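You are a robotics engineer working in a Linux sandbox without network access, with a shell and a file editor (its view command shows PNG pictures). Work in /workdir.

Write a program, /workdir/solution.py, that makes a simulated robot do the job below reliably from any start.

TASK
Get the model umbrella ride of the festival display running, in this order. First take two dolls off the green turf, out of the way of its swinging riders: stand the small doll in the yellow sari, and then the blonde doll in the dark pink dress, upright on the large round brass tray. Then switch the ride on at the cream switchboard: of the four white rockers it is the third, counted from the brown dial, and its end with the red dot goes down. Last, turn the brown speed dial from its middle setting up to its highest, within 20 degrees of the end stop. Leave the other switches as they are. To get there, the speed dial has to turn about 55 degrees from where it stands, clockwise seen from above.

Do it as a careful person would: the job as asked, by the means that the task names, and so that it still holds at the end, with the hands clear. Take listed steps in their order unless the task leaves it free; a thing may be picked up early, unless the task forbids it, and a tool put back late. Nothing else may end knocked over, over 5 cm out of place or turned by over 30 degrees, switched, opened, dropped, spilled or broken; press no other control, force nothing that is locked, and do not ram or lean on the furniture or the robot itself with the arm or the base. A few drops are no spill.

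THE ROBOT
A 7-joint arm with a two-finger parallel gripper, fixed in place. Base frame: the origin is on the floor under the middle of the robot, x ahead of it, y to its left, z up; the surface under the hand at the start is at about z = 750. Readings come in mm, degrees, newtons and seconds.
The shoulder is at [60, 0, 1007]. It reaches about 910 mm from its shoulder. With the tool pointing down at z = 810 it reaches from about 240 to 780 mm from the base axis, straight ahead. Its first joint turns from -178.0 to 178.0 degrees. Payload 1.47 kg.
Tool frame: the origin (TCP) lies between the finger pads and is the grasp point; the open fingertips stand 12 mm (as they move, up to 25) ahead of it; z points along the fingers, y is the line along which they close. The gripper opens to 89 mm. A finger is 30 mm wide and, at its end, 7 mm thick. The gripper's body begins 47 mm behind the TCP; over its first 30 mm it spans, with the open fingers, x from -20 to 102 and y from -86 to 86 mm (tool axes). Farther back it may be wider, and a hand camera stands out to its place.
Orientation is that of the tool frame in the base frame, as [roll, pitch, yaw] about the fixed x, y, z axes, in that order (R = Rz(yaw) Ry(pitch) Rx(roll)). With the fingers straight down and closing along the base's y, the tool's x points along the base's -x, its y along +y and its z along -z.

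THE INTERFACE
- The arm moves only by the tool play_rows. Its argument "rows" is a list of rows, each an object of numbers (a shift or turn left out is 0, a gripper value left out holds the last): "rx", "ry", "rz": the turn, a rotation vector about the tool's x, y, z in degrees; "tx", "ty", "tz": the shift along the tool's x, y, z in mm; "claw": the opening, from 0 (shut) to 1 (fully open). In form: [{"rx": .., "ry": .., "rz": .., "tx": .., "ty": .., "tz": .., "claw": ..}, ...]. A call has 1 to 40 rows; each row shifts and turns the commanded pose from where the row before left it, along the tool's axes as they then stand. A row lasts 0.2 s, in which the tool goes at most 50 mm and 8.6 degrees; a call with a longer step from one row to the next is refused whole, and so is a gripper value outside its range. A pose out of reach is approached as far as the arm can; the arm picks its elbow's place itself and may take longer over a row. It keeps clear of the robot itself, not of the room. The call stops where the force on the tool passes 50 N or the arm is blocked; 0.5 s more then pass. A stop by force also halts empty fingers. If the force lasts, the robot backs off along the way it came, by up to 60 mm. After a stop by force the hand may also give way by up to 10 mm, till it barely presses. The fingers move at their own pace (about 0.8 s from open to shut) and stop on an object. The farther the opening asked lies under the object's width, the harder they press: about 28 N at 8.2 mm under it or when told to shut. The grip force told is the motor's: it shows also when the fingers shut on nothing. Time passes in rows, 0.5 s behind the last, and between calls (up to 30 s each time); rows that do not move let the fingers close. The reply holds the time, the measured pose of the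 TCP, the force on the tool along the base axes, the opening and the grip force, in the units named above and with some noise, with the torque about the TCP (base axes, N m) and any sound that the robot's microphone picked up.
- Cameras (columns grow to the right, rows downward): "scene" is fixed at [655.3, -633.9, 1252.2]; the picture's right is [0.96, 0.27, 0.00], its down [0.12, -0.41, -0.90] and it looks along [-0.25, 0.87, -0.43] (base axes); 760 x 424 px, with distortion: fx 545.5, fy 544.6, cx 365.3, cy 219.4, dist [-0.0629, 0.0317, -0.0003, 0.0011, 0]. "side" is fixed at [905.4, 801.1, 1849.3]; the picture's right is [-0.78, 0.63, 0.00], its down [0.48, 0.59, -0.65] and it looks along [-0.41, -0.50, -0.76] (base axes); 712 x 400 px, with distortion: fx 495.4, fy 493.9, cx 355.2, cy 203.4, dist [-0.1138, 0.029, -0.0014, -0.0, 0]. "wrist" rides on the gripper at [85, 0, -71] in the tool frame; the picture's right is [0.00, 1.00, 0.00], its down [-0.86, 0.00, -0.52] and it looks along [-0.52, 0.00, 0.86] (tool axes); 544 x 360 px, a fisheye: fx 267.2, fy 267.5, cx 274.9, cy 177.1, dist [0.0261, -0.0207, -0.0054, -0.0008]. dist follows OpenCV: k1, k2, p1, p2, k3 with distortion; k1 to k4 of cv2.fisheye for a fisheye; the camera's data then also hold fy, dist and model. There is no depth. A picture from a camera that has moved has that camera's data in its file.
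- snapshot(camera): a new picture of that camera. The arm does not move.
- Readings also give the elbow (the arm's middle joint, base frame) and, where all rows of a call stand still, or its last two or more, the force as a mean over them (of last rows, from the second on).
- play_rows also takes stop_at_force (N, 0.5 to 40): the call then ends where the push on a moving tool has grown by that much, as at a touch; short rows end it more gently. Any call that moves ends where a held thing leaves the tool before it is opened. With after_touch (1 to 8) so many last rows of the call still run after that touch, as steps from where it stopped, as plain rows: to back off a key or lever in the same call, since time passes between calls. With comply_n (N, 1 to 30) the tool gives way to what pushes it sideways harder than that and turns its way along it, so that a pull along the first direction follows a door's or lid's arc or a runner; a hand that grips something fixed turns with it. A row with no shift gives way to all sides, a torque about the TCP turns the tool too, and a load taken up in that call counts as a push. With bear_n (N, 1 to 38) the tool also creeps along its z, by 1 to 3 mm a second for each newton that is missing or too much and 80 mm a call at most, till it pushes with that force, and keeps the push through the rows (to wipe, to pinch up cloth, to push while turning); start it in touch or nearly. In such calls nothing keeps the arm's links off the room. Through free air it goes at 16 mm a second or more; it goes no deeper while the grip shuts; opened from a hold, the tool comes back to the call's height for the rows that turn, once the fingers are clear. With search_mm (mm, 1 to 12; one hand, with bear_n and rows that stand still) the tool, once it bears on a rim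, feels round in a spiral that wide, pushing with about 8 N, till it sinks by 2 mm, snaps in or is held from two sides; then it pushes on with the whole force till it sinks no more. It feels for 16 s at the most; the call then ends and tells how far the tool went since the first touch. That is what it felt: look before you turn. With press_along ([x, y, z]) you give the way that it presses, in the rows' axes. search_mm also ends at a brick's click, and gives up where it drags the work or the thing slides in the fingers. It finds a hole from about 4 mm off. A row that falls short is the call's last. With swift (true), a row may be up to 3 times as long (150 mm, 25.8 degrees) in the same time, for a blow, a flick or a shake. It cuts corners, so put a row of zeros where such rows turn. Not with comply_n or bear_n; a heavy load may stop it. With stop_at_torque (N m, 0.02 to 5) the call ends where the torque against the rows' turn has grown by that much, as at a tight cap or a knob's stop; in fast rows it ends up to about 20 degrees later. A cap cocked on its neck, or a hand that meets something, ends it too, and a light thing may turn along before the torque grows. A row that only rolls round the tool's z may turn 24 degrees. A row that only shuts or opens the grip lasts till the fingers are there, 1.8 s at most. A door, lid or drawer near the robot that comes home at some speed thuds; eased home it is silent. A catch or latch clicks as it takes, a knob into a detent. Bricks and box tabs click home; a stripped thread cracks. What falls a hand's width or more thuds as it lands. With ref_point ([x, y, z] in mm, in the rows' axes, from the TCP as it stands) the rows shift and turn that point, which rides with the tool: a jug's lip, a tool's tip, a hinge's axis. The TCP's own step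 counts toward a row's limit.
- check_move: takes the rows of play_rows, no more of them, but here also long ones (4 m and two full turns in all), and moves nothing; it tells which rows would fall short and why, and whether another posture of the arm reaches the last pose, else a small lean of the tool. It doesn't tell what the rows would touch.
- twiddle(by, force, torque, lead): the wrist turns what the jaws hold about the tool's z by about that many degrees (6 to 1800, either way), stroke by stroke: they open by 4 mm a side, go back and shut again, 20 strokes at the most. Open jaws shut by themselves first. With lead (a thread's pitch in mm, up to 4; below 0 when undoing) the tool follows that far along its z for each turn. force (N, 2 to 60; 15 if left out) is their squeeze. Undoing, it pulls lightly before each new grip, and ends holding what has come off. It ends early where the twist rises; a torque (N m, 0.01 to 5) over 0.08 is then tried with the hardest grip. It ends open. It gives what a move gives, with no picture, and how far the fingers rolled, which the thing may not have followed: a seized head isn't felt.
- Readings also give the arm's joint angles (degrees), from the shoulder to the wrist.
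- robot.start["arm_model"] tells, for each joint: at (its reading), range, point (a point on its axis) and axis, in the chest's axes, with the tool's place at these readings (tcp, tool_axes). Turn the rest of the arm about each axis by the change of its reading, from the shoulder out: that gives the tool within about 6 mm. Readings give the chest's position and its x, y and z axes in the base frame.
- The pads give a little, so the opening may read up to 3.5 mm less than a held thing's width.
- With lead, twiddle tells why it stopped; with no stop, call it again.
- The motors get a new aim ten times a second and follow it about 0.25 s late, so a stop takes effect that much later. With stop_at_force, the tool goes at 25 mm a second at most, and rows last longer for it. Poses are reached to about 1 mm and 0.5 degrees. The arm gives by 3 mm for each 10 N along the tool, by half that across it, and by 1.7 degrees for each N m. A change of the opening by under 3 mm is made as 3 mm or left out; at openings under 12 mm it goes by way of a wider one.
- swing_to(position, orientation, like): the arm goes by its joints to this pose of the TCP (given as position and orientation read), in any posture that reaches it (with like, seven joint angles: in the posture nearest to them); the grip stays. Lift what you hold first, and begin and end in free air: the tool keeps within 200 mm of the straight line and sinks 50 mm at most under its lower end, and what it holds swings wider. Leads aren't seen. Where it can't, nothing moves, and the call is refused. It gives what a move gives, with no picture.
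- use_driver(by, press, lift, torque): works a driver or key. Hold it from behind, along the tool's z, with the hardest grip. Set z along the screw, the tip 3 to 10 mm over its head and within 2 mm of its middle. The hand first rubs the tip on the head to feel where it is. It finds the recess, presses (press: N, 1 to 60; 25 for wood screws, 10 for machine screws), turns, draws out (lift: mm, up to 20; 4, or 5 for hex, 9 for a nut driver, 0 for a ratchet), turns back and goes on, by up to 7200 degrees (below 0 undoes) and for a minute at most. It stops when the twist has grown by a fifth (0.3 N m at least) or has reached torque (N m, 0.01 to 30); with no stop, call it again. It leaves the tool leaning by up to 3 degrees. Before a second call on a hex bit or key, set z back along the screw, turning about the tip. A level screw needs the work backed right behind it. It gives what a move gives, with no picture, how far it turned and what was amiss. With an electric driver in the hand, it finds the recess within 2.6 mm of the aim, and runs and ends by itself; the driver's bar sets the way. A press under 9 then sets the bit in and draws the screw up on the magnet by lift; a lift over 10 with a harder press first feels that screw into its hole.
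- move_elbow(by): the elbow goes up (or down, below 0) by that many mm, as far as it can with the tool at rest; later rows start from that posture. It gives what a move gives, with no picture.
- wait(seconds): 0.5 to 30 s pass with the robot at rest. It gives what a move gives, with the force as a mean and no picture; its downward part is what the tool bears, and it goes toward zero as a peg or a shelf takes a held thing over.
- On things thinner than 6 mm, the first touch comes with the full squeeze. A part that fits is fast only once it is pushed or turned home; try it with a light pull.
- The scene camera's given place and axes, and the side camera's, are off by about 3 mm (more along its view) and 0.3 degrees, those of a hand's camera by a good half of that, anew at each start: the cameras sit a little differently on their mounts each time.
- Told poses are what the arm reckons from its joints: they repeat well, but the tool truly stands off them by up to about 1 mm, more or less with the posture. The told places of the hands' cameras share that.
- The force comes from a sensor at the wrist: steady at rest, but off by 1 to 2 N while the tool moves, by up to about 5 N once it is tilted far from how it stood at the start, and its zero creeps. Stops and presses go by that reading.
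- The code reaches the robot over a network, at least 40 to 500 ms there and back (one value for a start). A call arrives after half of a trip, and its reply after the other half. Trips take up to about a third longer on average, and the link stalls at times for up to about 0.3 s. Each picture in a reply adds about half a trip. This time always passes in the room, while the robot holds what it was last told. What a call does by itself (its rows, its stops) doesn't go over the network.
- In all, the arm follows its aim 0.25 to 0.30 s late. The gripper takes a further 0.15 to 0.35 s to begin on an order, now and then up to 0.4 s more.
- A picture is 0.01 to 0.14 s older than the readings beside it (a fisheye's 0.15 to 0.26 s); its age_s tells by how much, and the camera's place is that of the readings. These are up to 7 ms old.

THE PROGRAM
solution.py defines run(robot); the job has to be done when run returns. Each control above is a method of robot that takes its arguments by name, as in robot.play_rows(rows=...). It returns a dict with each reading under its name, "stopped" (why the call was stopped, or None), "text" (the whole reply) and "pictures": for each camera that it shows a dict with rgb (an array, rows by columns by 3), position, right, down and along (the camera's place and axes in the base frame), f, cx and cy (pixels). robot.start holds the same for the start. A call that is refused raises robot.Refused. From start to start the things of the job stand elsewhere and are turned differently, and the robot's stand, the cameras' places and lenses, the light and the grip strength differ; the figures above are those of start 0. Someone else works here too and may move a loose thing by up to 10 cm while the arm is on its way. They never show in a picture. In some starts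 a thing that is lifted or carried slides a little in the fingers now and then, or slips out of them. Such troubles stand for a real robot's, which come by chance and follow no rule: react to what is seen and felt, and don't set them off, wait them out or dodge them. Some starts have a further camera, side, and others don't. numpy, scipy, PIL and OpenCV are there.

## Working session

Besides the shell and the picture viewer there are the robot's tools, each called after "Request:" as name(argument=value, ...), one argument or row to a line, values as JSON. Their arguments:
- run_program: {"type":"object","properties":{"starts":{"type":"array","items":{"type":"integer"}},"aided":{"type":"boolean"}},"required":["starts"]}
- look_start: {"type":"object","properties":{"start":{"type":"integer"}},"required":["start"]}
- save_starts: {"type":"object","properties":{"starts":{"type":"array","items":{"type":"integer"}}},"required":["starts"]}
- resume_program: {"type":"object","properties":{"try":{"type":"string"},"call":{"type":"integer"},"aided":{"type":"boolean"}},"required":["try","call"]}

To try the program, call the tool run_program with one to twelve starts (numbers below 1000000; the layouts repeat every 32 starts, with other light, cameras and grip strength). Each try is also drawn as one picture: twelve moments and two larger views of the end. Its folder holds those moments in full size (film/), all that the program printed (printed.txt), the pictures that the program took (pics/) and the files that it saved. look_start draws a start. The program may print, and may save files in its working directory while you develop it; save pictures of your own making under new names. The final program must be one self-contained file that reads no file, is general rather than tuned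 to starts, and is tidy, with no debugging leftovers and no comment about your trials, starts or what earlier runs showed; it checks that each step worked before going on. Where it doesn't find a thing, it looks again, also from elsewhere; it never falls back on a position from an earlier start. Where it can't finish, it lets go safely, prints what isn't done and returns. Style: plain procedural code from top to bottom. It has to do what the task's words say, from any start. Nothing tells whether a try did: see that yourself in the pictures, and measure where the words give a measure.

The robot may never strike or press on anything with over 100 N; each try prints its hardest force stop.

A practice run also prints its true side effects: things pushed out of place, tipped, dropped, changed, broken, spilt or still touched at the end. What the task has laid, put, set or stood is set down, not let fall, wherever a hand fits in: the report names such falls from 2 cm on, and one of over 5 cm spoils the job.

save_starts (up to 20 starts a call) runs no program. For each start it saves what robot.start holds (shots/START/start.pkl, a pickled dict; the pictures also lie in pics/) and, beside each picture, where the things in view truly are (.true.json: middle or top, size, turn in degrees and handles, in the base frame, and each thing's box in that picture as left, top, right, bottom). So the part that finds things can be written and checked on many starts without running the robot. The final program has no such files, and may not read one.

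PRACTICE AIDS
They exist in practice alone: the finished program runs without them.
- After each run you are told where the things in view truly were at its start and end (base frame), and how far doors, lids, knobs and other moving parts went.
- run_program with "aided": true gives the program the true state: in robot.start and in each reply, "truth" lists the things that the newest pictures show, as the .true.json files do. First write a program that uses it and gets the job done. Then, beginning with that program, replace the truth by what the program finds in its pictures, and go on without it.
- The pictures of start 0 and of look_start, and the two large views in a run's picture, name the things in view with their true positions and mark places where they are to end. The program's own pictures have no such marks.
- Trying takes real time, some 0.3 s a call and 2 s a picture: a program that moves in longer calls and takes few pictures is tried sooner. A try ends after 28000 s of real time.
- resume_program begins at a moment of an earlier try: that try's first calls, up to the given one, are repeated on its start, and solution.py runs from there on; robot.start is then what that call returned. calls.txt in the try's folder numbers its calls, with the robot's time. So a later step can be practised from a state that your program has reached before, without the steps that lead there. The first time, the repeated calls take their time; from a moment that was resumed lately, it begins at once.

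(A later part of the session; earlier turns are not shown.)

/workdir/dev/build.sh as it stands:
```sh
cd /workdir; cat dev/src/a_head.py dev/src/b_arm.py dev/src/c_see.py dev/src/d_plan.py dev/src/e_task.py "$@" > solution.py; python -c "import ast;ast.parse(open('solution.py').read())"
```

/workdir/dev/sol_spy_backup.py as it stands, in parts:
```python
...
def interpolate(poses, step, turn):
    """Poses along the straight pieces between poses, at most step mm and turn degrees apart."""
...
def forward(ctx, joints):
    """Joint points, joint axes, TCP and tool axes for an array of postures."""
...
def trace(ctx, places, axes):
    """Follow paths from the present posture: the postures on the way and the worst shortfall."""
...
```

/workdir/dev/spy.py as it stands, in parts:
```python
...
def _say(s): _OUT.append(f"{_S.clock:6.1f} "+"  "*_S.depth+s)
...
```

Request:
run_program(
  starts=[21,22,23,24,25,26],
)

```text
start 21: the program ran to its end; ended at 281 s after 180 calls; force stops 0; side effects: none; picture: runs/031_start21/film.png
truly, at the start (base frame, mm): yellow sari doll middle [691.0, 401.0, 841.0], turned 8.0 degrees; large brass tray middle [363.0, 112.0, 760.0], turned -71.0 degrees; blonde doll middle [874.0, -135.0, 842.0], turned -17.0 degrees; umbrella switch middle [574.0, -232.0, 802.0], turned to -0.0 degrees (shut 0.0, open 24.0); speed dial middle [575.0, -393.0, 813.0], turned to 60.0 degrees (shut 0.0, open 120.0); sponge middle [300.0, -440.0, 766.0]
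truly, at the end (base frame, mm): yellow sari doll middle [362.0, 164.0, 839.0], turned -65.0 degrees; large brass tray middle [363.0, 112.0, 760.0], turned -71.0 degrees; blonde doll middle [376.0, 63.0, 840.0], turned 117.0 degrees; umbrella switch middle [575.0, -232.0, 802.0], turned to 24.0 degrees (shut 0.0, open 24.0); speed dial middle [575.0, -393.0, 813.0], turned to 114.4 degrees (shut 0.0, open 120.0); carousel switch middle [574.0, -279.0, 802.0], turned to -0.0 degrees (shut 0.0, open 24.0); lights switch middle [575.0, -326.0, 802.0], turned to 24.0 degrees (shut 0.0, open 24.0); swing switch middle [574.0, -185.0, 802.0], turned to -0.0 degrees (shut 0.0, open 24.0); blonde doll's right arm middle [406.0, 42.0, 849.0], turned to 61.9 degrees (shut 0.0, open 130.0)
truly, parts that move: umbrella switch turns from 0 (shut) to 24 (open) degrees: -0 at the start, -0 to 24 on the way, 24 at the end; speed dial turns from 0 (shut) to 120 (open) degrees: 60 at the start, 60 to 114.4 on the way, 114.4 at the end; carousel switch turns from 0 (shut) to 24 (open) degrees: -0 at the start, -0 to -0 on the way, -0 at the end; lights switch turns from 0 (shut) to 24 (open) degrees: 24 at the start, 24 to 24 on the way, 24 at the end; swing switch turns from 0 (shut) to 24 (open) degrees: -0 at the start, -0 to -0 on the way, -0 at the end; canopy tassel turns from -60 (shut) to 60 (open) degrees: 0 at the start, 0 to 0 on the way, 0 at the end; umbrella ride canopy turns from 0 (shut) to 360 (open) degrees: -0 at the start, -0 to 2166.4 on the way, 2166.4 at the end; rose-frocked doll rider turns from -70 (shut) to 70 (open) degrees: -0 at the start, -0 to 3.2 on the way, 3.2 at the end
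The job is done.

start 22: the program ran to its end; ended at 327 s after 179 calls; force stops 0; side effects: none; picture: runs/031_start22/film.png
truly, at the start (base frame, mm): yellow sari doll middle [653.0, 310.0, 841.0], turned 163.0 degrees; large brass tray middle [333.0, -47.0, 760.0], turned 132.0 degrees; blonde doll middle [844.0, -164.0, 842.0], turned 35.0 degrees; umbrella switch middle [574.0, -232.0, 802.0], turned to -0.0 degrees (shut 0.0, open 24.0); speed dial middle [575.0, -393.0, 813.0], turned to 60.0 degrees (shut 0.0, open 120.0); sponge middle [300.0, -440.0, 766.0]; carousel switch middle [574.0, -279.0, 802.0], turned to -0.0 degrees (shut 0.0, open 24.0); lights switch middle [575.0, -326.0, 802.0], turned to 24.0 degrees (shut 0.0, open 24.0); swing switch middle [574.0, -185.0, 802.0], turned to -0.0 degrees (shut 0.0, open 24.0)
truly, at the end (base frame, mm): yellow sari doll middle [352.0, -5.0, 839.0], turned 32.0 degrees; large brass tray middle [333.0, -47.0, 760.0], turned 132.0 degrees; blonde doll middle [318.0, -99.0, 840.0], turned 108.0 degrees; umbrella switch middle [575.0, -232.0, 802.0], turned to 24.0 degrees (shut 0.0, open 24.0); speed dial middle [575.0, -393.0, 813.0], turned to 115.4 degrees (shut 0.0, open 120.0); blonde doll's right arm middle [345.0, -124.0, 849.0], turned to 61.9 degrees (shut 0.0, open 130.0); carousel switch middle [574.0, -279.0, 802.0], turned to -0.0 degrees (shut 0.0, open 24.0); lights switch middle [575.0, -326.0, 802.0], turned to 24.0 degrees (shut 0.0, open 24.0); swing switch middle [574.0, -185.0, 802.0], turned to -0.0 degrees (shut 0.0, open 24.0)
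truly, parts that move: umbrella switch turns from 0 (shut) to 24 (open) degrees: -0 at the start, -0 to 24 on the way, 24 at the end; speed dial turns from 0 (shut) to 120 (open) degrees: 60 at the start, 60 to 115.4 on the way, 115.4 at the end; carousel switch turns from 0 (shut) to 24 (open) degrees: -0 at the start, -0 to -0 on the way, -0 at the end; lights switch turns from 0 (shut) to 24 (open) degrees: 24 at the start, 24 to 24 on the way, 24 at the end; swing switch turns from 0 (shut) to 24 (open) degrees: -0 at the start, -0 to -0 on the way, -0 at the end; canopy tassel turns from -60 (shut) to 60 (open) degrees: 0 at the start, 0 to 2.2 on the way, 2.2 at the end; umbrella ride canopy turns from 0 (shut) to 360 (open) degrees: -0 at the start, -0 to 2494.1 on the way, 2494.1 at the end; rose-frocked doll rider turns from -70 (shut) to 70 (open) degrees: -0 at the start, -0 to 6.2 on the way, 3.2 at the end
The job is done.

start 23: the program ran to its end; ended at 339 s after 184 calls; force stops 0; side effects: none; picture: runs/031_start23/film.png
truly, at the start (base frame, mm): yellow sari doll middle [611.0, 360.0, 841.0], turned 132.0 degrees; large brass tray middle [361.0, 211.0, 760.0], turned 132.0 degrees; blonde doll middle [930.0, -92.0, 842.0], turned -78.0 degrees; umbrella switch middle [574.0, -232.0, 802.0], turned to -0.0 degrees (shut 0.0, open 24.0); speed dial middle [575.0, -393.0, 813.0], turned to 60.0 degrees (shut 0.0, open 120.0); swing switch middle [574.0, -185.0, 802.0], turned to -0.0 degrees (shut 0.0, open 24.0); small potted plant middle [670.0, -13.0, 825.0], turned -90.0 degrees; carousel switch middle [574.0, -279.0, 802.0], turned to -0.0 degrees (shut 0.0, open 24.0)
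truly, at the end (base frame, mm): yellow sari doll middle [361.0, 259.0, 839.0], turned -172.0 degrees; large brass tray middle [361.0, 211.0, 760.0], turned 132.0 degrees; blonde doll middle [388.0, 164.0, 840.0], turned 58.0 degrees; umbrella switch middle [576.0, -232.0, 802.0], turned to 24.0 degrees (shut 0.0, open 24.0); speed dial middle [575.0, -393.0, 813.0], turned to 114.5 degrees (shut 0.0, open 120.0); carousel switch middle [574.0, -279.0, 802.0], turned to -0.0 degrees (shut 0.0, open 24.0); lights switch middle [576.0, -326.0, 802.0], turned to 24.0 degrees (shut 0.0, open 24.0); swing switch middle [574.0, -185.0, 802.0], turned to -0.0 degrees (shut 0.0, open 24.0)
truly, parts that move: umbrella switch turns from 0 (shut) to 24 (open) degrees: -0 at the start, -0 to 24 on the way, 24 at the end; speed dial turns from 0 (shut) to 120 (open) degrees: 60 at the start, 60 to 114.5 on the way, 114.5 at the end; swing switch turns from 0 (shut) to 24 (open) degrees: -0 at the start, -0 to -0 on the way, -0 at the end; carousel switch turns from 0 (shut) to 24 (open) degrees: -0 at the start, -0 to -0 on the way, -0 at the end; lights switch turns from 0 (shut) to 24 (open) degrees: 24 at the start, 24 to 24 on the way, 24 at the end; canopy tassel turns from -60 (shut) to 60 (open) degrees: 0 at the start, 0 to 2.2 on the way, 2.2 at the end; umbrella ride canopy turns from 0 (shut) to 360 (open) degrees: -0 at the start, -0 to 2461.7 on the way, 2461.7 at the end; rose-frocked doll rider turns from -70 (shut) to 70 (open) degrees: -0 at the start, -0.3 to 3.2 on the way, 3.2 at the end
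The job is done.

start 24: the program ran to its end; ended at 303 s after 184 calls; force stops 0; side effects: none; picture: runs/031_start24/film.png
truly, at the start (base frame, mm): yellow sari doll middle [703.0, 329.0, 841.0], turned 65.0 degrees; large brass tray middle [328.0, 123.0, 760.0], turned 72.0 degrees; blonde doll middle [934.0, 55.0, 842.0], turned 46.0 degrees; umbrella switch middle [574.0, -32.0, 802.0], turned to -0.0 degrees (shut 0.0, open 24.0); speed dial middle [575.0, -193.0, 813.0], turned to 60.0 degrees (shut 0.0, open 120.0); small potted plant middle [573.0, 148.0, 825.0], turned -90.0 degrees; rose-frocked doll rider middle [756.0, 378.0, 868.0], turned to -0.0 degrees (shut -70.0, open 70.0); umbrella ride canopy middle [812.0, 419.0, 1041.0], turned to -0.0 degrees (shut 0.0, open 360.0)
truly, at the end (base frame, mm): yellow sari doll middle [302.0, 168.0, 839.0], turned -171.0 degrees; large brass tray middle [328.0, 123.0, 760.0], turned 72.0 degrees; blonde doll middle [359.0, 72.0, 840.0], turned 152.0 degrees; umbrella switch middle [576.0, -32.0, 802.0], turned to 24.0 degrees (shut 0.0, open 24.0); speed dial middle [575.0, -193.0, 813.0], turned to 114.6 degrees (shut 0.0, open 120.0); lights switch middle [575.0, -126.0, 802.0], turned to 24.0 degrees (shut 0.0, open 24.0); carousel switch middle [574.0, -79.0, 802.0], turned to -0.0 degrees (shut 0.0, open 24.0); blonde doll's right arm middle [396.0, 73.0, 849.0], turned to 61.9 degrees (shut 0.0, open 130.0); swing switch middle [574.0, 15.0, 802.0], turned to -0.0 degrees (shut 0.0, open 24.0)
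truly, parts that move: umbrella switch turns from 0 (shut) to 24 (open) degrees: -0 at the start, -0 to 24 on the way, 24 at the end; speed dial turns from 0 (shut) to 120 (open) degrees: 60 at the start, 60 to 114.6 on the way, 114.6 at the end; rose-frocked doll rider turns from -70 (shut) to 70 (open) degrees: -0 at the start, -0.6 to 3.2 on the way, 3.2 at the end; umbrella ride canopy turns from 0 (shut) to 360 (open) degrees: -0 at the start, -0 to 2326.1 on the way, 2326.1 at the end; spray bottle trigger turns from 0 (shut) to 20 (open) degrees: -0 at the start, -0 to -0 on the way, -0 at the end; lights switch turns from 0 (shut) to 24 (open) degrees: 24 at the start, 24 to 24 on the way, 24 at the end; carousel switch turns from 0 (shut) to 24 (open) degrees: -0 at the start, -0 to -0 on the way, -0 at the end; swing switch turns from 0 (shut) to 24 (open) degrees: -0 at the start, -0 to -0 on the way, -0 at the end
The job is done.

start 25: the program ran to its end; ended at 312 s after 181 calls; force stops 0; side effects: none; picture: runs/031_start25/film.png
truly, at the start (base frame, mm): yellow sari doll middle [704.0, 295.0, 841.0], turned 12.0 degrees; large brass tray middle [325.0, -32.0, 760.0], turned -96.0 degrees; blonde doll middle [810.0, -115.0, 842.0], turned 119.0 degrees; umbrella switch middle [574.0, -332.0, 802.0], turned to -0.0 degrees (shut 0.0, open 24.0); speed dial middle [575.0, -493.0, 813.0], turned to 60.0 degrees (shut 0.0, open 120.0); small potted plant middle [537.0, -114.0, 825.0], turned -90.0 degrees
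truly, at the end (base frame, mm): yellow sari doll middle [347.0, 9.0, 839.0], turned -109.0 degrees; large brass tray middle [325.0, -32.0, 760.0], turned -96.0 degrees; blonde doll middle [303.0, -83.0, 840.0], turned -17.0 degrees; umbrella switch middle [575.0, -332.0, 802.0], turned to 24.0 degrees (shut 0.0, open 24.0); speed dial middle [575.0, -493.0, 813.0], turned to 114.3 degrees (shut 0.0, open 120.0); blonde doll's left arm middle [324.0, -92.0, 839.0], turned to 6.0 degrees (shut 0.0, open 130.0); blonde doll's right arm middle [267.0, -90.0, 849.0], turned to 61.9 degrees (shut 0.0, open 130.0); swing switch middle [574.0, -285.0, 802.0], turned to -0.0 degrees (shut 0.0, open 24.0); small potted plant middle [537.0, -114.0, 825.0], turned -90.0 degrees; carousel switch middle [574.0, -379.0, 802.0], turned to -0.0 degrees (shut 0.0, open 24.0); lights switch middle [575.0, -426.0, 802.0], turned to 24.0 degrees (shut 0.0, open 24.0)
truly, parts that move: umbrella switch turns from 0 (shut) to 24 (open) degrees: -0 at the start, -0 to 24 on the way, 24 at the end; speed dial turns from 0 (shut) to 120 (open) degrees: 60 at the start, 60 to 114.3 on the way, 114.3 at the end; swing switch turns from 0 (shut) to 24 (open) degrees: -0 at the start, -0 to -0 on the way, -0 at the end; carousel switch turns from 0 (shut) to 24 (open) degrees: -0 at the start, -0 to -0 on the way, -0 at the end; lights switch turns from 0 (shut) to 24 (open) degrees: 24 at the start, 24 to 24 on the way, 24 at the end; canopy tassel turns from -60 (shut) to 60 (open) degrees: 0 at the start, 0 to 0 on the way, 0 at the end; umbrella ride canopy turns from 0 (shut) to 360 (open) degrees: -0 at the start, -0 to 2929.5 on the way, 2929.5 at the end; rose-frocked doll rider turns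 from -70 (shut) to 70 (open) degrees: -0 at the start, -1 to 3.2 on the way, 3.2 at the end
The job is done.

start 26: the program ran to its end; ended at 385 s after 197 calls; force stops 0; side effects: none; picture: runs/031_start26/film.png
truly, at the start (base frame, mm): yellow sari doll middle [780.0, 305.0, 841.0], turned 48.0 degrees; large brass tray middle [380.0, -233.0, 760.0], turned 170.0 degrees; blonde doll middle [912.0, 26.0, 842.0], turned 86.0 degrees; umbrella switch middle [624.0, -282.0, 802.0], turned to -0.0 degrees (shut 0.0, open 24.0); speed dial middle [625.0, -443.0, 813.0], turned to 60.0 degrees (shut 0.0, open 120.0); small potted plant middle [706.0, -63.0, 825.0], turned -90.0 degrees; swing switch middle [624.0, -235.0, 802.0], turned to -0.0 degrees (shut 0.0, open 24.0)
truly, at the end (base frame, mm): yellow sari doll middle [349.0, -252.0, 839.0], turned -92.0 degrees; large brass tray middle [380.0, -233.0, 760.0], turned 170.0 degrees; blonde doll middle [429.0, -197.0, 840.0], turned -96.0 degrees; umbrella switch middle [626.0, -282.0, 802.0], turned to 24.0 degrees (shut 0.0, open 24.0); speed dial middle [625.0, -443.0, 813.0], turned to 115.1 degrees (shut 0.0, open 120.0); blonde doll's left arm middle [424.0, -218.0, 839.0], turned to 6.0 degrees (shut 0.0, open 130.0); blonde doll's right arm middle [415.0, -162.0, 849.0], turned to 61.9 degrees (shut 0.0, open 130.0); swing switch middle [624.0, -235.0, 802.0], turned to -0.0 degrees (shut 0.0, open 24.0); carousel switch middle [624.0, -329.0, 802.0], turned to -0.0 degrees (shut 0.0, open 24.0)
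truly, parts that move: umbrella switch turns from 0 (shut) to 24 (open) degrees: -0 at the start, -0 to 24 on the way, 24 at the end; speed dial turns from 0 (shut) to 120 (open) degrees: 60 at the start, 60 to 115.1 on the way, 115.1 at the end; swing switch turns from 0 (shut) to 24 (open) degrees: -0 at the start, -0 to -0 on the way, -0 at the end; umbrella ride canopy turns from 0 (shut) to 360 (open) degrees: -0 at the start, -0 to 3363.1 on the way, 3363.1 at the end; blue-frocked doll rider turns from -70 (shut) to 70 (open) degrees: -0 at the start, -0 to 3.2 on the way, 3.2 at the end; rose-frocked doll rider turns from -70 (shut) to 70 (open) degrees: -0 at the start, -0 to 3.2 on the way, 3.2 at the end; black-hatted doll rider turns from -70 (shut) to 70 (open) degrees: 0 at the start, 0 to 3.6 on the way, 3.6 at the end; floral-frocked doll rider turns from -70 (shut) to 70 (open) degrees: -0 at the start, -0 to 3.2 on the way, 3.2 at the end
While standing the blonde doll on the tray: the arm did not get to [818. -61. 945.] (stopped in row 19: the arm was blocked (forearm on something outside); the commanded pose is now the measured one).
The job is done.
```

View /workdir/runs/031_start26/film.png

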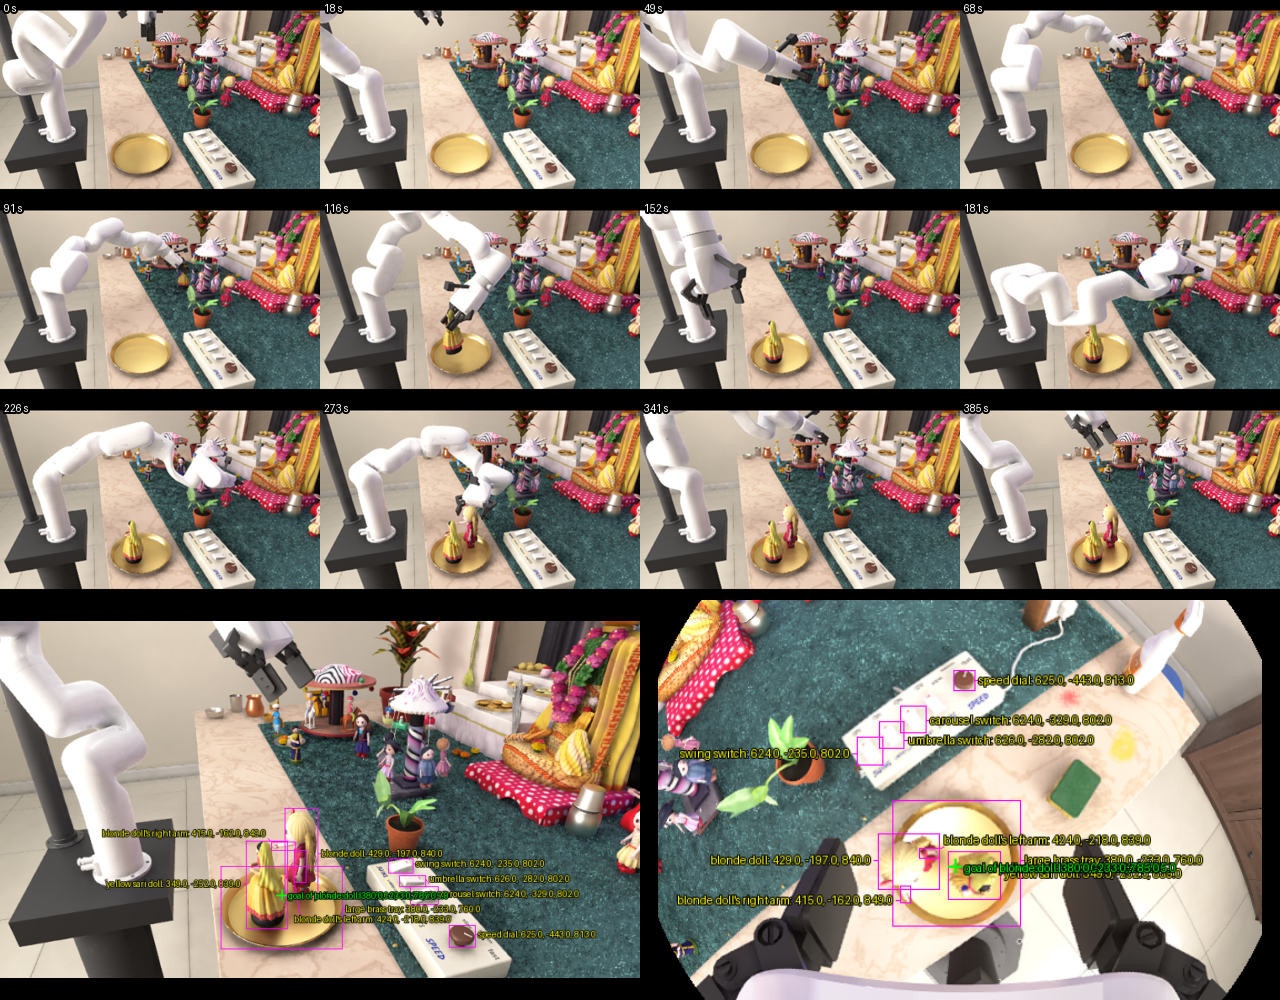

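```bash
cd /workdir; cat runs/031_start26/calls.txt | sed -n 70,135p | cut -c1-160; ls runs/031_start26/pics | head -80; cat dev/src/d_plan.py
```

```text
70 136.9 s wait
71 137.3 s snapshot
72 138.2 s check_move
73 143.0 s play_rows
74 145.7 s swing_to
75 146.2 s check_move
76 148.1 s play_rows
77 149.4 s wait
78 149.8 s snapshot
79 151.8 s check_move
80 153.7 s play_rows
81 155.6 s swing_to
82 156.1 s check_move
83 160.0 s play_rows
84 161.3 s wait
85 161.7 s snapshot
86 162.7 s check_move
87 166.6 s play_rows
88 169.3 s swing_to
89 169.8 s check_move
90 174.0 s play_rows
91 175.3 s wait
92 175.7 s snapshot
93 176.5 s check_move
94 181.2 s play_rows
95 182.5 s play_rows
96 183.0 s check_move
97 186.7 s play_rows
98 187.3 s check_move
99 191.1 s play_rows
100 192.5 s wait
101 193.0 s snapshot
102 193.9 s check_move
103 199.2 s play_rows
104 200.7 s wait
105 201.1 s snapshot
106 201.8 s check_move
107 206.2 s play_rows
108 213.1 s swing_to
109 213.6 s check_move
110 218.1 s play_rows
111 219.4 s wait
112 219.9 s snapshot
113 221.9 s play_rows
114 223.3 s wait
115 223.8 s snapshot
116 226.0 s play_rows
117 229.5 s play_rows
118 230.7 s play_rows
119 232.4 s play_rows
120 234.0 s play_rows
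121 236.2 s play_rows
122 238.2 s play_rows
123 239.5 s play_rows
124 240.9 s wait
125 241.3 s snapshot
126 244.3 s play_rows
127 245.7 s wait
128 246.8 s check_move
129 255.7 s play_rows
130 260.3 s play_rows
131 261.6 s wait
132 262.1 s snapshot
133 263.8 s wait
134 268.6 s play_rows
135 272.7 s play_rows
000_scene.json
000_scene.png
000_side.json
000_side.png
000_wrist.json
000_wrist.png
005_wrist.json
005_wrist.png
008_wrist.json
008_wrist.png
012_wrist.json
012_wrist.png
016_wrist.json
016_wrist.png
019_wrist.json
019_wrist.png
023_wrist.json
023_wrist.png
027_wrist.json
027_wrist.png
030_wrist.json
030_wrist.png
036_wrist.json
036_wrist.png
045_wrist.json
045_wrist.png
050_wrist.json
050_wrist.png
054_wrist.json
054_wrist.png
078_wrist.json
078_wrist.png
090_wrist.json
090_wrist.png
098_wrist.json
098_wrist.png
107_wrist.json
107_wrist.png
115_wrist.json
115_wrist.png
126_wrist.json
126_wrist.png
130_wrist.json
130_wrist.png
139_wrist.json
139_wrist.png
142_wrist.json
142_wrist.png
154_wrist.json
154_wrist.png
162_wrist.json
162_wrist.png
173_wrist.json
173_wrist.png
181_wrist.json
181_wrist.png
186_wrist.json
186_wrist.png
208_wrist.json
208_wrist.png
210_wrist.json
210_wrist.png
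217_wrist.json
217_wrist.png
232_wrist.json
232_wrist.png


# ---------------------------------------------------------------- planning

def hand_balls(opening):
    """Balls (x, y, z, radius) in the tool frame that cover the hand and wrist."""
    half, tip = opening / 2, fingertip(opening)
    balls = [(90, 0, -78, 25), (60, 0, -110, 14), (-45, 0, -107, 28), (0, 0, -160, 45),
             (0, 0, -205, 50), (0, 0, -247, 50)]
    for side in (-1, 1):
        balls += [(x, side * (half + 5), z, 9) for x in (-8, 8) for z in (tip - 7, tip - 25)]
        balls += [(0, side * (half + 10), -35, 16), (0, side * (0.6 * half + 43), -68, 17),
                  (0, side * 22, -78, 36), (0, side * 15, -115, 40)]
    return np.array(balls, float)


def placed_balls(balls, place, turn):
    """A model's balls (x, y, z, radius) in this pose."""
    return np.array([[*(place + turn @ ball[:3]), ball[3]] for ball in balls])


def doll_balls(dolls):
    """The balls of those dolls whose place is known."""
    heaps = [placed_balls(doll.balls, doll.pose.place, doll.pose.turn)
             for doll in dolls if doll.pose]
    return np.vstack(heaps + [np.zeros((0, 4))])


def map_room(ctx, ride_radius):
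    """Work out each voxel's distance from the nearest thing that stands about."""
    ground = level_points(GRID_X, GRID_Y, 0.0)
    from_ride = np.linalg.norm(ground[..., :2] - ctx.ride[:2], axis=-1)
    along, across = ((ground - ctx.dial) @ heading(ctx.row + a) for a in (0.0, 90.0))
    seen = ndimage.grey_opening((ctx.solids * GRID_Z).max(2), size=(2, 2))
    heights = np.max([seen, 1045.0 * (from_ride < ride_radius), 1095.0 * (from_ride < 55.0),
                      815.0 * ((np.abs(along - 100.0) < 150.0) & (np.abs(across) < 60.0))], 0)
    ctx.room = ndimage.distance_transform_edt(GRID_Z > heights[..., None], sampling=CELL) - CELL / 2


def clearance(ctx, dolls, centres, radii):
    """Gap between each ball and the obstacles, among which these dolls count."""
    index = (centres.reshape(-1, 3) - GRID_CORNER) / CELL
    gap = ndimage.map_coordinates(ctx.room, index.T, order=1, mode="nearest")
    gap = gap.reshape(centres.shape[:-1]) + np.maximum(centres[..., 2] - GRID_Z[-1], 0)
    for *centre, radius in doll_balls(dolls):
        gap = np.minimum(gap, np.linalg.norm(centres - centre, axis=-1) - radius)
    return gap - radii


def hand_clearance(ctx, dolls, places, axes, opening, load=None):
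    """Least gap of the hand and its load (balls in the tool frame) in each pose."""
    hand = hand_balls(opening)
    balls = hand if load is None else np.vstack([hand, load])
    centres = places[..., None, :] + balls[:, :3] @ np.swapaxes(axes, -1, -2)
    over_rim = over_tray(ctx, centres, 12.0) & ~over_tray(ctx, centres, -28.0)
    floor = np.where(over_rim, TRAY_RIM_Z, TURF_Z)
    above_floor = (centres[..., 2] - balls[:, 3] - floor)[..., :len(hand)].min(-1)
    return np.minimum(np.minimum(clearance(ctx, dolls, centres, balls[:, 3]),
                                 column_clearance(ctx, centres, balls[:, 3])).min(-1),
                      3.0 * above_floor)


def column_clearance(ctx, centres, radii):
    """Gap between each ball and the robot's own column."""
    beside = np.linalg.norm(centres[..., :2] - ctx.shoulder[:2], axis=-1) - 75.0
    return np.maximum(beside, centres[..., 2] - ctx.shoulder[2] - 60.0) - radii


def forearm_clearance(ctx, dolls, postures):
    """Least gap of the forearm in each posture."""
    points = forward(ctx, postures.reshape(-1, 7))[0]
    shares = np.linspace(0, 1, 6)[:, None]
    forearm = points[:, 3:4] * (1 - shares) + points[:, 5:6] * shares
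    gap = np.min([clearance(ctx, dolls, forearm, 62.0), column_clearance(ctx, forearm, 62.0),
                  forearm[..., 2] - 62.0 - TRAY_RIM_Z], (0, 2))
    return gap.reshape(postures.shape[:-1])


def crowding(gap):
    """Cost of a gap: nothing when wide, steep when narrow."""
    return (np.maximum(45.0 - gap, 0) / 12.0) ** 2 + 2.0 * np.maximum(8.0 - gap, 0)


def strain(ctx, postures):
    """Cost of joints near their ends and of a stretched or folded elbow."""
    low, high = np.array(ctx.robot.start["arm_model"]["range"]).T
    to_end, elbow = np.minimum(postures - low, high - postures).min(-1), postures[..., 3]
    return (np.maximum(22.0 - to_end, 0) / 8.0) ** 2 + (np.maximum(60.0 - elbow, 0) / 12.0) ** 2 \
        + (np.maximum(elbow - 136.0, 0) / 7.0) ** 2


def rank_poses(ctx, dolls, places, axes, opening, load=None, back=0.0):
    """Cost of being in each pose, and back from it along the fingers; inf if it is not possible."""
    postures, short = easy_postures(ctx, places, axes)
    gap = np.minimum(hand_clearance(ctx, dolls, places, axes, opening, load),
                     forearm_clearance(ctx, dolls, postures))
    cost = strain(ctx, postures)
    if back:
        places = places - back * axes[:, :, 2]
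        behind, missed = inverse(ctx, postures, places, axes, 8)
        gap = np.min([gap, hand_clearance(ctx, dolls, places, axes, opening),
                      forearm_clearance(ctx, dolls, behind)], 0)
        cost, short = np.maximum(cost, strain(ctx, behind)), np.maximum(short, missed)
    cost = cost + crowding(gap) + np.abs(postures - ctx.joints).max(1) / 150.0
    return np.where((short < 1.0) & (gap > 0.0), cost, np.inf)


def rank_routes(ctx, dolls, routes, load=None):
    """Cost of each route (a list of poses) from the present pose; inf if it is not clear."""
    start = [(ctx.place, ctx.axes)]
    paths = [start + interpolate(start + route, 25.0, 5.0) for route in routes]
    paths = [path + path[-1:] * (max(map(len, paths)) - len(path)) for path in paths]
    places, axes = (np.array([[pose[k] for pose in path] for path in paths]) for k in (0, 1))
    postures, short = trace(ctx, places, axes)
    gaps = np.minimum(hand_clearance(ctx, dolls, places, axes, ctx.opening, load),
                      forearm_clearance(ctx, dolls, postures))
    steps = np.abs(np.diff(postures, axis=1)).max(-1)
    cost = crowding(gaps.min(1)) + 0.05 * (crowding(gaps[:, 1:]) * (steps > 0.05)).sum(1) \
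        + strain(ctx, postures[:, 1:]).max(1) + steps.sum(1) / 100.0 \
        + (steps.max(1) / 15.0) ** 2 + np.minimum(short, 20.0)
    clear = gaps.min(1) >= np.minimum(4.0, np.minimum(gaps[:, 0], gaps[:, -1]) - 4.0)
    return np.where(clear, cost, np.inf)


def best_route(ctx, routes, costs):
    """The cheapest route that the robot says it can follow, or None."""
    return next((routes[k] for k in cheapest(costs, 12) if can_move(ctx, routes[k])), None)


def crossings(start, goal):
    """Ways across from start to goal, straight or round a bend: the three poses of each."""
    (p0, r0), (p1, r1) = start, goal
    across = np.cross(UP, p1 - p0)
    across /= max(np.linalg.norm(across), 1.0)
    turn = wrap(bearing(r1[:, 1]) - bearing(r0[:, 1]))
    ways = []
    for bend in (0.0, -60.0, 60.0, -130.0, 130.0, -210.0, 210.0):
        for swung in (turn, turn - 360.0 * np.sign(turn))[:1 + (abs(turn) > 120.0)]:
            halves = [about(UP, swung / 2) @ r0, about(UP, -swung / 2) @ r1]
            middle = Rotation.from_matrix(halves).mean().as_matrix()
            ways.append([start, ((p0 + p1) / 2 + bend * across, middle), goal])
    return ways


def hanging(balls, axes):
    """How far balls in the tool frame reach below the TCP, for each set of tool axes."""
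    return (balls[:, 3] - axes[:, 2] @ balls[:, :3].T).max(1)


def low_route(ctx, dolls, way, load):
    """The way with a load, raised only where something has to be passed over, and its cost."""
    path = [way[0]] + interpolate(way, 30.0, 10.0)
    places, axes = np.array([p for p, _ in path]), np.array([r for _, r in path])
    places[:, 2] = TURF_Z + CARRY_LIFT + hanging(load, axes)
    lifts = np.arange(0.0, 241.0, 20.0)
    raised = places[:, None] + lifts[:, None] * UP
    gaps = hand_clearance(ctx, dolls, raised, axes[:, None], ctx.opening, load)
    stretch = np.linalg.norm(raised - WRIST * axes[:, None, :, 2] - ctx.shoulder, axis=-1)
    costs = crowding(gaps) + lifts / 25.0 + 2.0 * np.maximum(stretch - ARM_LENGTH, 0.0)
    climbs = (np.abs(lifts - lifts[:, None]) / 40.0) ** 2
    for k in range(len(path) - 2, -1, -1):
        costs[k] += (costs[k + 1] + climbs).min(1)
    levels = [np.argmin(costs[0])]
    for row in costs[1:]:
        levels.append(np.argmin(row + climbs[levels[-1]]))
    route = [(raised[k, level], axes[k]) for k, level in enumerate(levels)]
    return route + [way[-1]], lifts[levels].max() / 40.0 + lifts[levels].sum() / 400.0


def route_to(ctx, dolls, goal):
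    """A clear route for the empty hand: straight, or up, across and down."""
    start = (ctx.place, ctx.axes)
    routes = [[goal]]
    for z in (1000.0, 1090.0, TRAVEL_Z):
        ends = [(np.array([*place[:2], max(z, place[2])]), axes) for place, axes in (start, goal)]
        routes += [way + [goal] for way in crossings(*ends)]
    return best_route(ctx, routes, rank_routes(ctx, dolls, routes))


def high_pose(ctx, azimuth, radius=430.0, tilt=38.0):
    """A pose well above everything, with the camera looking down."""
    place = ctx.shoulder + radius * heading(azimuth)
    return np.array([*place[:2], TRAVEL_Z + (radius - 430.0) / 10.0]), tool_axes(azimuth, tilt)


def withdraw(ctx):
    """Take the empty hand up above everything, edging out bit by bit where it has to."""
    shifts = 60.0 * combinations([-1, 0, 1], [-1, 0, 1], [0.2, 1]).T
    for _ in range(6):
        if ctx.place[2] > TRAVEL_Z - 25.0:
            return
        azimuth = bearing(ctx.place - ctx.shoulder)
        goal = high_pose(ctx, azimuth)
        route = route_to(ctx, ctx.dolls, goal) \
            or route_to(ctx, ctx.dolls, high_pose(ctx, azimuth, 560.0, 70.0))
        if route is None:
            routes = [[(ctx.place + shift, ctx.axes)] for shift in shifts]
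            left = np.linalg.norm(ctx.place + shifts - goal[0], axis=1)
            route = best_route(ctx, routes, rank_routes(ctx, ctx.dolls, routes) + left / 8.0)
        if route is None:
            break
        move(ctx, route)
    swing(ctx, *goal)


def travel(ctx, goals):
    """Bring the empty hand to the first of the poses that it can get to, and tell which.

    A long way, or one that fails, goes by a fresh posture high up.
    """
    if not goals:
        return None
    near = np.linalg.norm((goals[0][0] - ctx.place)[:2]) < 300.0
    for fresh in [False] * int(near) + [True]:
        if fresh:
            withdraw(ctx)
            swing(ctx, *high_pose(ctx, bearing(goals[0][0] - ctx.shoulder)))
        for k, goal in enumerate(goals):
            route = route_to(ctx, ctx.dolls, goal)
            if route:
                go(ctx, route)
                return k
    return None


def cheapest(costs, count):
    """Indices of the lowest costs that are finite."""
    return [k for k in np.argsort(costs)[:count] if np.isfinite(costs[k])]


def viewpoints(ctx, target, distance, elevation, earlier):
    """Poses from which the camera sees the target, the best first and unlike the earlier views."""
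    side, higher, farther, turn, tilt = combinations(
        range(0, 360, 20), [-12, 0, 12], [1.0, 1.3], range(-75, 76, 15), [15, 30, 45, 60])
    slope = np.radians(elevation + higher)
    level = np.array([heading(a) for a in side])
    outward = level * np.cos(slope)[:, None] + np.outer(np.sin(slope), UP)
    eyes = target + distance * farther[:, None] * outward
    axes = np.array([tool_axes(*a) for a in zip(bearing((eyes - ctx.shoulder).T) + turn, tilt)])
    right, down, ahead = (-outward[:, None] @ axes @ ctx.camera_axes)[:, 0].T
    sideways, upward = np.degrees(np.arctan2([right, -down], ahead))
    cost = (sideways / 30.0) ** 2 + ((upward - 8.0) / 12.0) ** 2 + (higher / 12.0) ** 2 \
        + 6.0 * (farther - 1.0) + (turn / 75.0) ** 2
    for view in earlier:
        before = (view.eye - target) / np.linalg.norm(view.eye - target)
        cost += np.maximum(42.0 - np.degrees(np.arccos(np.minimum(outward @ before, 1.0))), 0) / 4.0
    keep = (np.abs(sideways) < 38.0) & (upward > -4.0) & (upward < 22.0)
    eyes, axes, outward, cost = eyes[keep], axes[keep], outward[keep], cost[keep]
    sight = target + outward[:, None] * np.linspace(70.0, distance, 8)[:, None]
    cost += 0.5 * crowding(clearance(ctx, [], sight, 0.0).min(1))
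    places = eyes - axes @ ctx.camera
    cost += rank_poses(ctx, ctx.dolls, places, axes, FULL_OPENING)
    return [(places[k], axes[k]) for k in cheapest(cost, 4)]
```

```bash
cd /workdir; ls runs/031_start26/film; cat dev/src/b_arm.py
```

```text
00_0s.png
01_18s.png
02_49s.png
03_68s.png
04_91s.png
05_116s.png
06_152s.png
07_181s.png
08_226s.png
09_273s.png
10_341s.png
11_385s.png
# ---------------------------------------------------------------- geometry

def heading(angle):
    """Level unit vector at this azimuth."""
    return np.array([np.cos(np.radians(angle)), np.sin(np.radians(angle)), 0.0])


def bearing(vector):
    return np.degrees(np.arctan2(vector[1], vector[0]))


def wrap(angle):
    return (angle + 180.0) % 360.0 - 180.0


def about(axis, angle):
    return Rotation.from_rotvec(np.asarray(axis) * np.radians(angle)).as_matrix()


def aligning(source, target):
    """The least rotation that points one vector along another."""
    normal = np.cross(source, target)
    size = np.linalg.norm(normal) + 1e-12
    return Rotation.from_rotvec(normal / size * np.arctan2(size, source @ target)).as_matrix()


def tool_axes(azimuth, tilt):
    """Fingers leaning from straight down toward the azimuth, closing level, camera on top."""
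    out, t = heading(azimuth), np.radians(tilt)
    z = out * np.sin(t) - UP * np.cos(t)
    x = out * np.cos(t) + UP * np.sin(t)
    return np.column_stack([x, np.cross(z, x), z])


def combinations(*ranges):
    """One array for each range; together they run through all combinations."""
    return np.array(np.meshgrid(*ranges), float).reshape(len(ranges), -1)


def interpolate(poses, step, turn):
    """Poses along the straight pieces between poses, at most step mm and turn degrees apart."""
    path = []
    for (p0, r0), (p1, r1) in zip(poses, poses[1:]):
        twist = Rotation.from_matrix(r0.T @ r1).as_rotvec()
        count = max(np.linalg.norm(p1 - p0) / step, np.degrees(np.linalg.norm(twist)) / turn)
        count = max(int(np.ceil(count)), 1)
        shares = np.arange(1, count + 1) / count
        turns = Rotation.from_rotvec(np.outer(shares, twist)).as_matrix()
        path += [(p0 + s * (p1 - p0), r0 @ m) for s, m in zip(shares, turns)]
    return path


# ---------------------------------------------------------------- arm model

def fingertip(opening):
    """How far the fingertips stand ahead of the TCP."""
    return 25.0 - 13.0 * (opening / FULL_OPENING) ** 2


def forward(ctx, joints):
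    """Joint points, joint axes, TCP and tool axes for an array of postures."""
    model = ctx.robot.start["arm_model"]
    angles = np.radians(joints - np.array(model["at"]))
    turn = np.broadcast_to(ctx.chest_axes, (len(joints), 3, 3))
    shift = np.broadcast_to(ctx.chest, (len(joints), 3))
    points, axes = [], []
    for k, (point, axis) in enumerate(zip(np.array(model["point"]), np.array(model["axis"]))):
        points.append(turn @ point + shift)
        axes.append(turn @ axis)
        turn = turn @ Rotation.from_rotvec(np.outer(angles[:, k], axis)).as_matrix()
        shift = points[-1] - turn @ point
    tcp = turn @ np.array(model["tcp"]) + shift
    return np.stack(points, 1), np.stack(axes, 1), tcp, turn @ np.array(model["tool_axes"]).T


def inverse(ctx, joints, places, axes, rounds):
    """Postures near joints that reach the poses, and how far (mm) each falls short."""
    low, high = np.array(ctx.robot.start["arm_model"]["range"]).T
    lever = 200.0
    for k in range(rounds + 1):
        points, hinges, tcp, turn = forward(ctx, joints)
        twist = Rotation.from_matrix(axes @ turn.transpose(0, 2, 1)).as_rotvec()
        miss = np.hstack([places - tcp, lever * twist])
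        if k == rounds:
            break
        jac = np.concatenate([np.cross(hinges, tcp[:, None] - points), lever * hinges], 2)
        gram = jac.transpose(0, 2, 1) @ jac + 100.0 * np.eye(6)
        change = np.degrees(jac @ np.linalg.solve(gram, miss[..., None]))[..., 0]
        change /= np.maximum(np.abs(change).max(1, keepdims=True) / 15.0, 1.0)
        joints = np.clip(joints + change, low + 4, high - 4)
    return joints, np.linalg.norm(miss, axis=1)


def easy_postures(ctx, places, axes):
    """Elbow-up postures for the poses, and how far each falls short."""
    wrists = places - WRIST * axes[:, :, 2] - ctx.shoulder
    seeds = np.tile([0.0, 0.0, 0.0, 100.0, 0.0, 60.0, 0.0], (len(places), 1))
    seeds[:, 0] = bearing(wrists.T)
    seeds[:, 6] = wrap(seeds[:, 0] - bearing(axes[:, :, 1].T) - 90.0)
    return inverse(ctx, seeds, places, axes, 30)


def trace(ctx, places, axes):
    """Follow paths from the present posture: the postures on the way and the worst shortfall."""
    postures, short = [np.tile(ctx.joints, (len(places), 1))], np.zeros(len(places))
    for k in range(1, places.shape[1]):
        joints, miss = inverse(ctx, postures[-1], places[:, k], axes[:, k], 4)
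        postures.append(joints)
        short = np.maximum(short, miss)
    return np.stack(postures, 1), short


# ---------------------------------------------------------------- moving

def note(ctx, reply):
    """Keep the readings of a reply."""
    ctx.place = np.array(reply["position"], float)
    ctx.axes = Rotation.from_euler("xyz", reply["orientation"], degrees=True).as_matrix()
    ctx.joints = np.array(reply["joint angles"], float)
    ctx.opening = reply["gripper_width"]
    ctx.squeeze = reply["grasp_force"]
    ctx.force = np.array(reply["wrist_force"], float)
    ctx.reply = reply
    return reply


def rows_through(start, path):
    """The rows that lead from the start pose through the path's poses."""
    rows = []
    for (p0, r0), (p1, r1) in zip([start] + path, path):
        twist = Rotation.from_matrix(r0.T @ r1).as_rotvec(degrees=True)
        values = np.concatenate([r0.T @ (p1 - p0), twist])
        rows.append(dict(zip(("tx", "ty", "tz", "rx", "ry", "rz"), values.round(3).tolist())))
    return rows


def can_move(ctx, poses):
    """Whether the robot itself says that it can go through the poses from here."""
    start = (ctx.place, ctx.axes)
    rows = rows_through(start, interpolate([start] + poses, 150.0, 25.0))
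    reply = ctx.robot.check_move(rows=rows[:40])
    return "row" not in str(reply.get("would fall short", ""))


def move(ctx, poses, step=40.0, turn=7.0, **options):
    """Go straight through the poses; returns why the robot stopped early, or None."""
    start = (ctx.place, ctx.axes)
    rows = rows_through(start, interpolate([start] + poses, step, turn))
    for k in range(0, len(rows), 40):
        if note(ctx, ctx.robot.play_rows(rows=rows[k:k + 40], **options))["stopped"]:
            return ctx.reply["stopped"]
    return None


def go(ctx, poses, step=40.0, turn=7.0):
    """A move through free air that has to arrive."""
    stopped = move(ctx, poses, step, turn)
    if stopped or np.linalg.norm(ctx.place - poses[-1][0]) > 8.0:
        raise Trouble(f"the arm did not get to {poses[-1][0].round()} ({stopped})")


def swing(ctx, place, axes):
    """Go by the joints, or else straight, to a pose high above the table."""
    posture = easy_postures(ctx, place[None], axes[None])[0][0]
    angles = Rotation.from_matrix(axes).as_euler("xyz", degrees=True)
    try:
        note(ctx, ctx.robot.swing_to(position=place.tolist(), orientation=angles.tolist(),
                                     like=posture.tolist()))
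    except ctx.robot.Refused:
        move(ctx, [(place, axes)])
    if ctx.reply["stopped"]:
        raise Trouble(f"stopped on the way to {place.round()} ({ctx.reply['stopped']})")


def grip(ctx, opening):
    claw = float(np.clip(opening / FULL_OPENING, 0.0, 1.0))
    note(ctx, ctx.robot.play_rows(rows=[{"claw": claw}, {}]))


def rest(ctx, seconds=0.5):
    return note(ctx, ctx.robot.wait(seconds=seconds))


def connect(robot):
    """The record of all that is known about the robot and the room, handed to every step."""
    ctx = SimpleNamespace(robot=robot, gains=np.ones(3), held=None, room=None, low_views=[],
                          middle_setting=None)
    ctx.chest = np.array(robot.start["chest position"], float)
    ctx.chest_axes = np.array(robot.start["chest axes"], float).T
    ctx.shoulder = ctx.chest + ctx.chest_axes @ robot.start["arm_model"]["point"][1]
    note(ctx, robot.start)
    lens = robot.start["pictures"]["wrist"]
    ctx.camera = (np.array(lens["position"]) - ctx.place) @ ctx.axes
    ctx.camera_axes = ctx.axes.T @ np.array([lens["right"], lens["down"], lens["along"]]).T
    return ctx
```

View /workdir/runs/031_start26/film/07_181s.png

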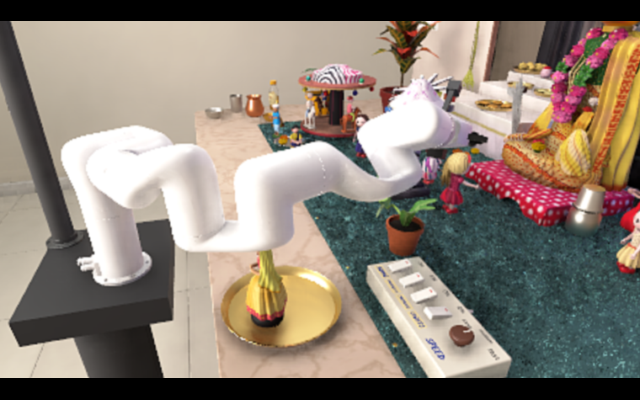

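```bash
cd /workdir; cat >> dev/spy.py <<'E'

_MOVES=[]
_mv2=move
def move(ctx,poses,step=40.0,turn=7.0,**k):
    start=(ctx.place,ctx.axes); path=[start]+interpolate([start]+poses,25.0,5.0)
    j0=ctx.joints.copy()
    post,_=trace(ctx,np.array([[p for p,_ in path]]),np.array([[r for _,r in path]]))
    r=_mv2(ctx,poses,step=step,turn=turn,**k)
    e0=forward(ctx,j0[None])[0][0,3]; ep=forward(ctx,post[0,-1:])[0][0,3]; e1=forward(ctx,ctx.joints[None])[0][0,3]
    _MOVES.append(dict(j0=j0,start=start,poses=poses,j1=ctx.joints.copy(),end=(ctx.place,ctx.axes),pred=post[0,-1],stopped=r,elbow=ctx.reply.get('elbow'),clock=_S.clock))
    if np.linalg.norm(ep-e1)>40 or e1[2]<1120:
        _say(f"ELBOW {e0.round().tolist()} -> pred {ep.round().tolist()} real {e1.round().tolist()} J{j0.round().tolist()} -> {ctx.joints.round().tolist()}")
    return r
_run2=run
def run(robot):
    try: _run2(robot)
    finally: pickle.dump(dict(moves=_MOVES,start={k:v for k,v in robot.start.items() if k in('arm_model','chest position','chest axes')}),open('moves.pkl','wb'))
E
sh dev/build.sh dev/spy.py
```

```text
(no output)
```

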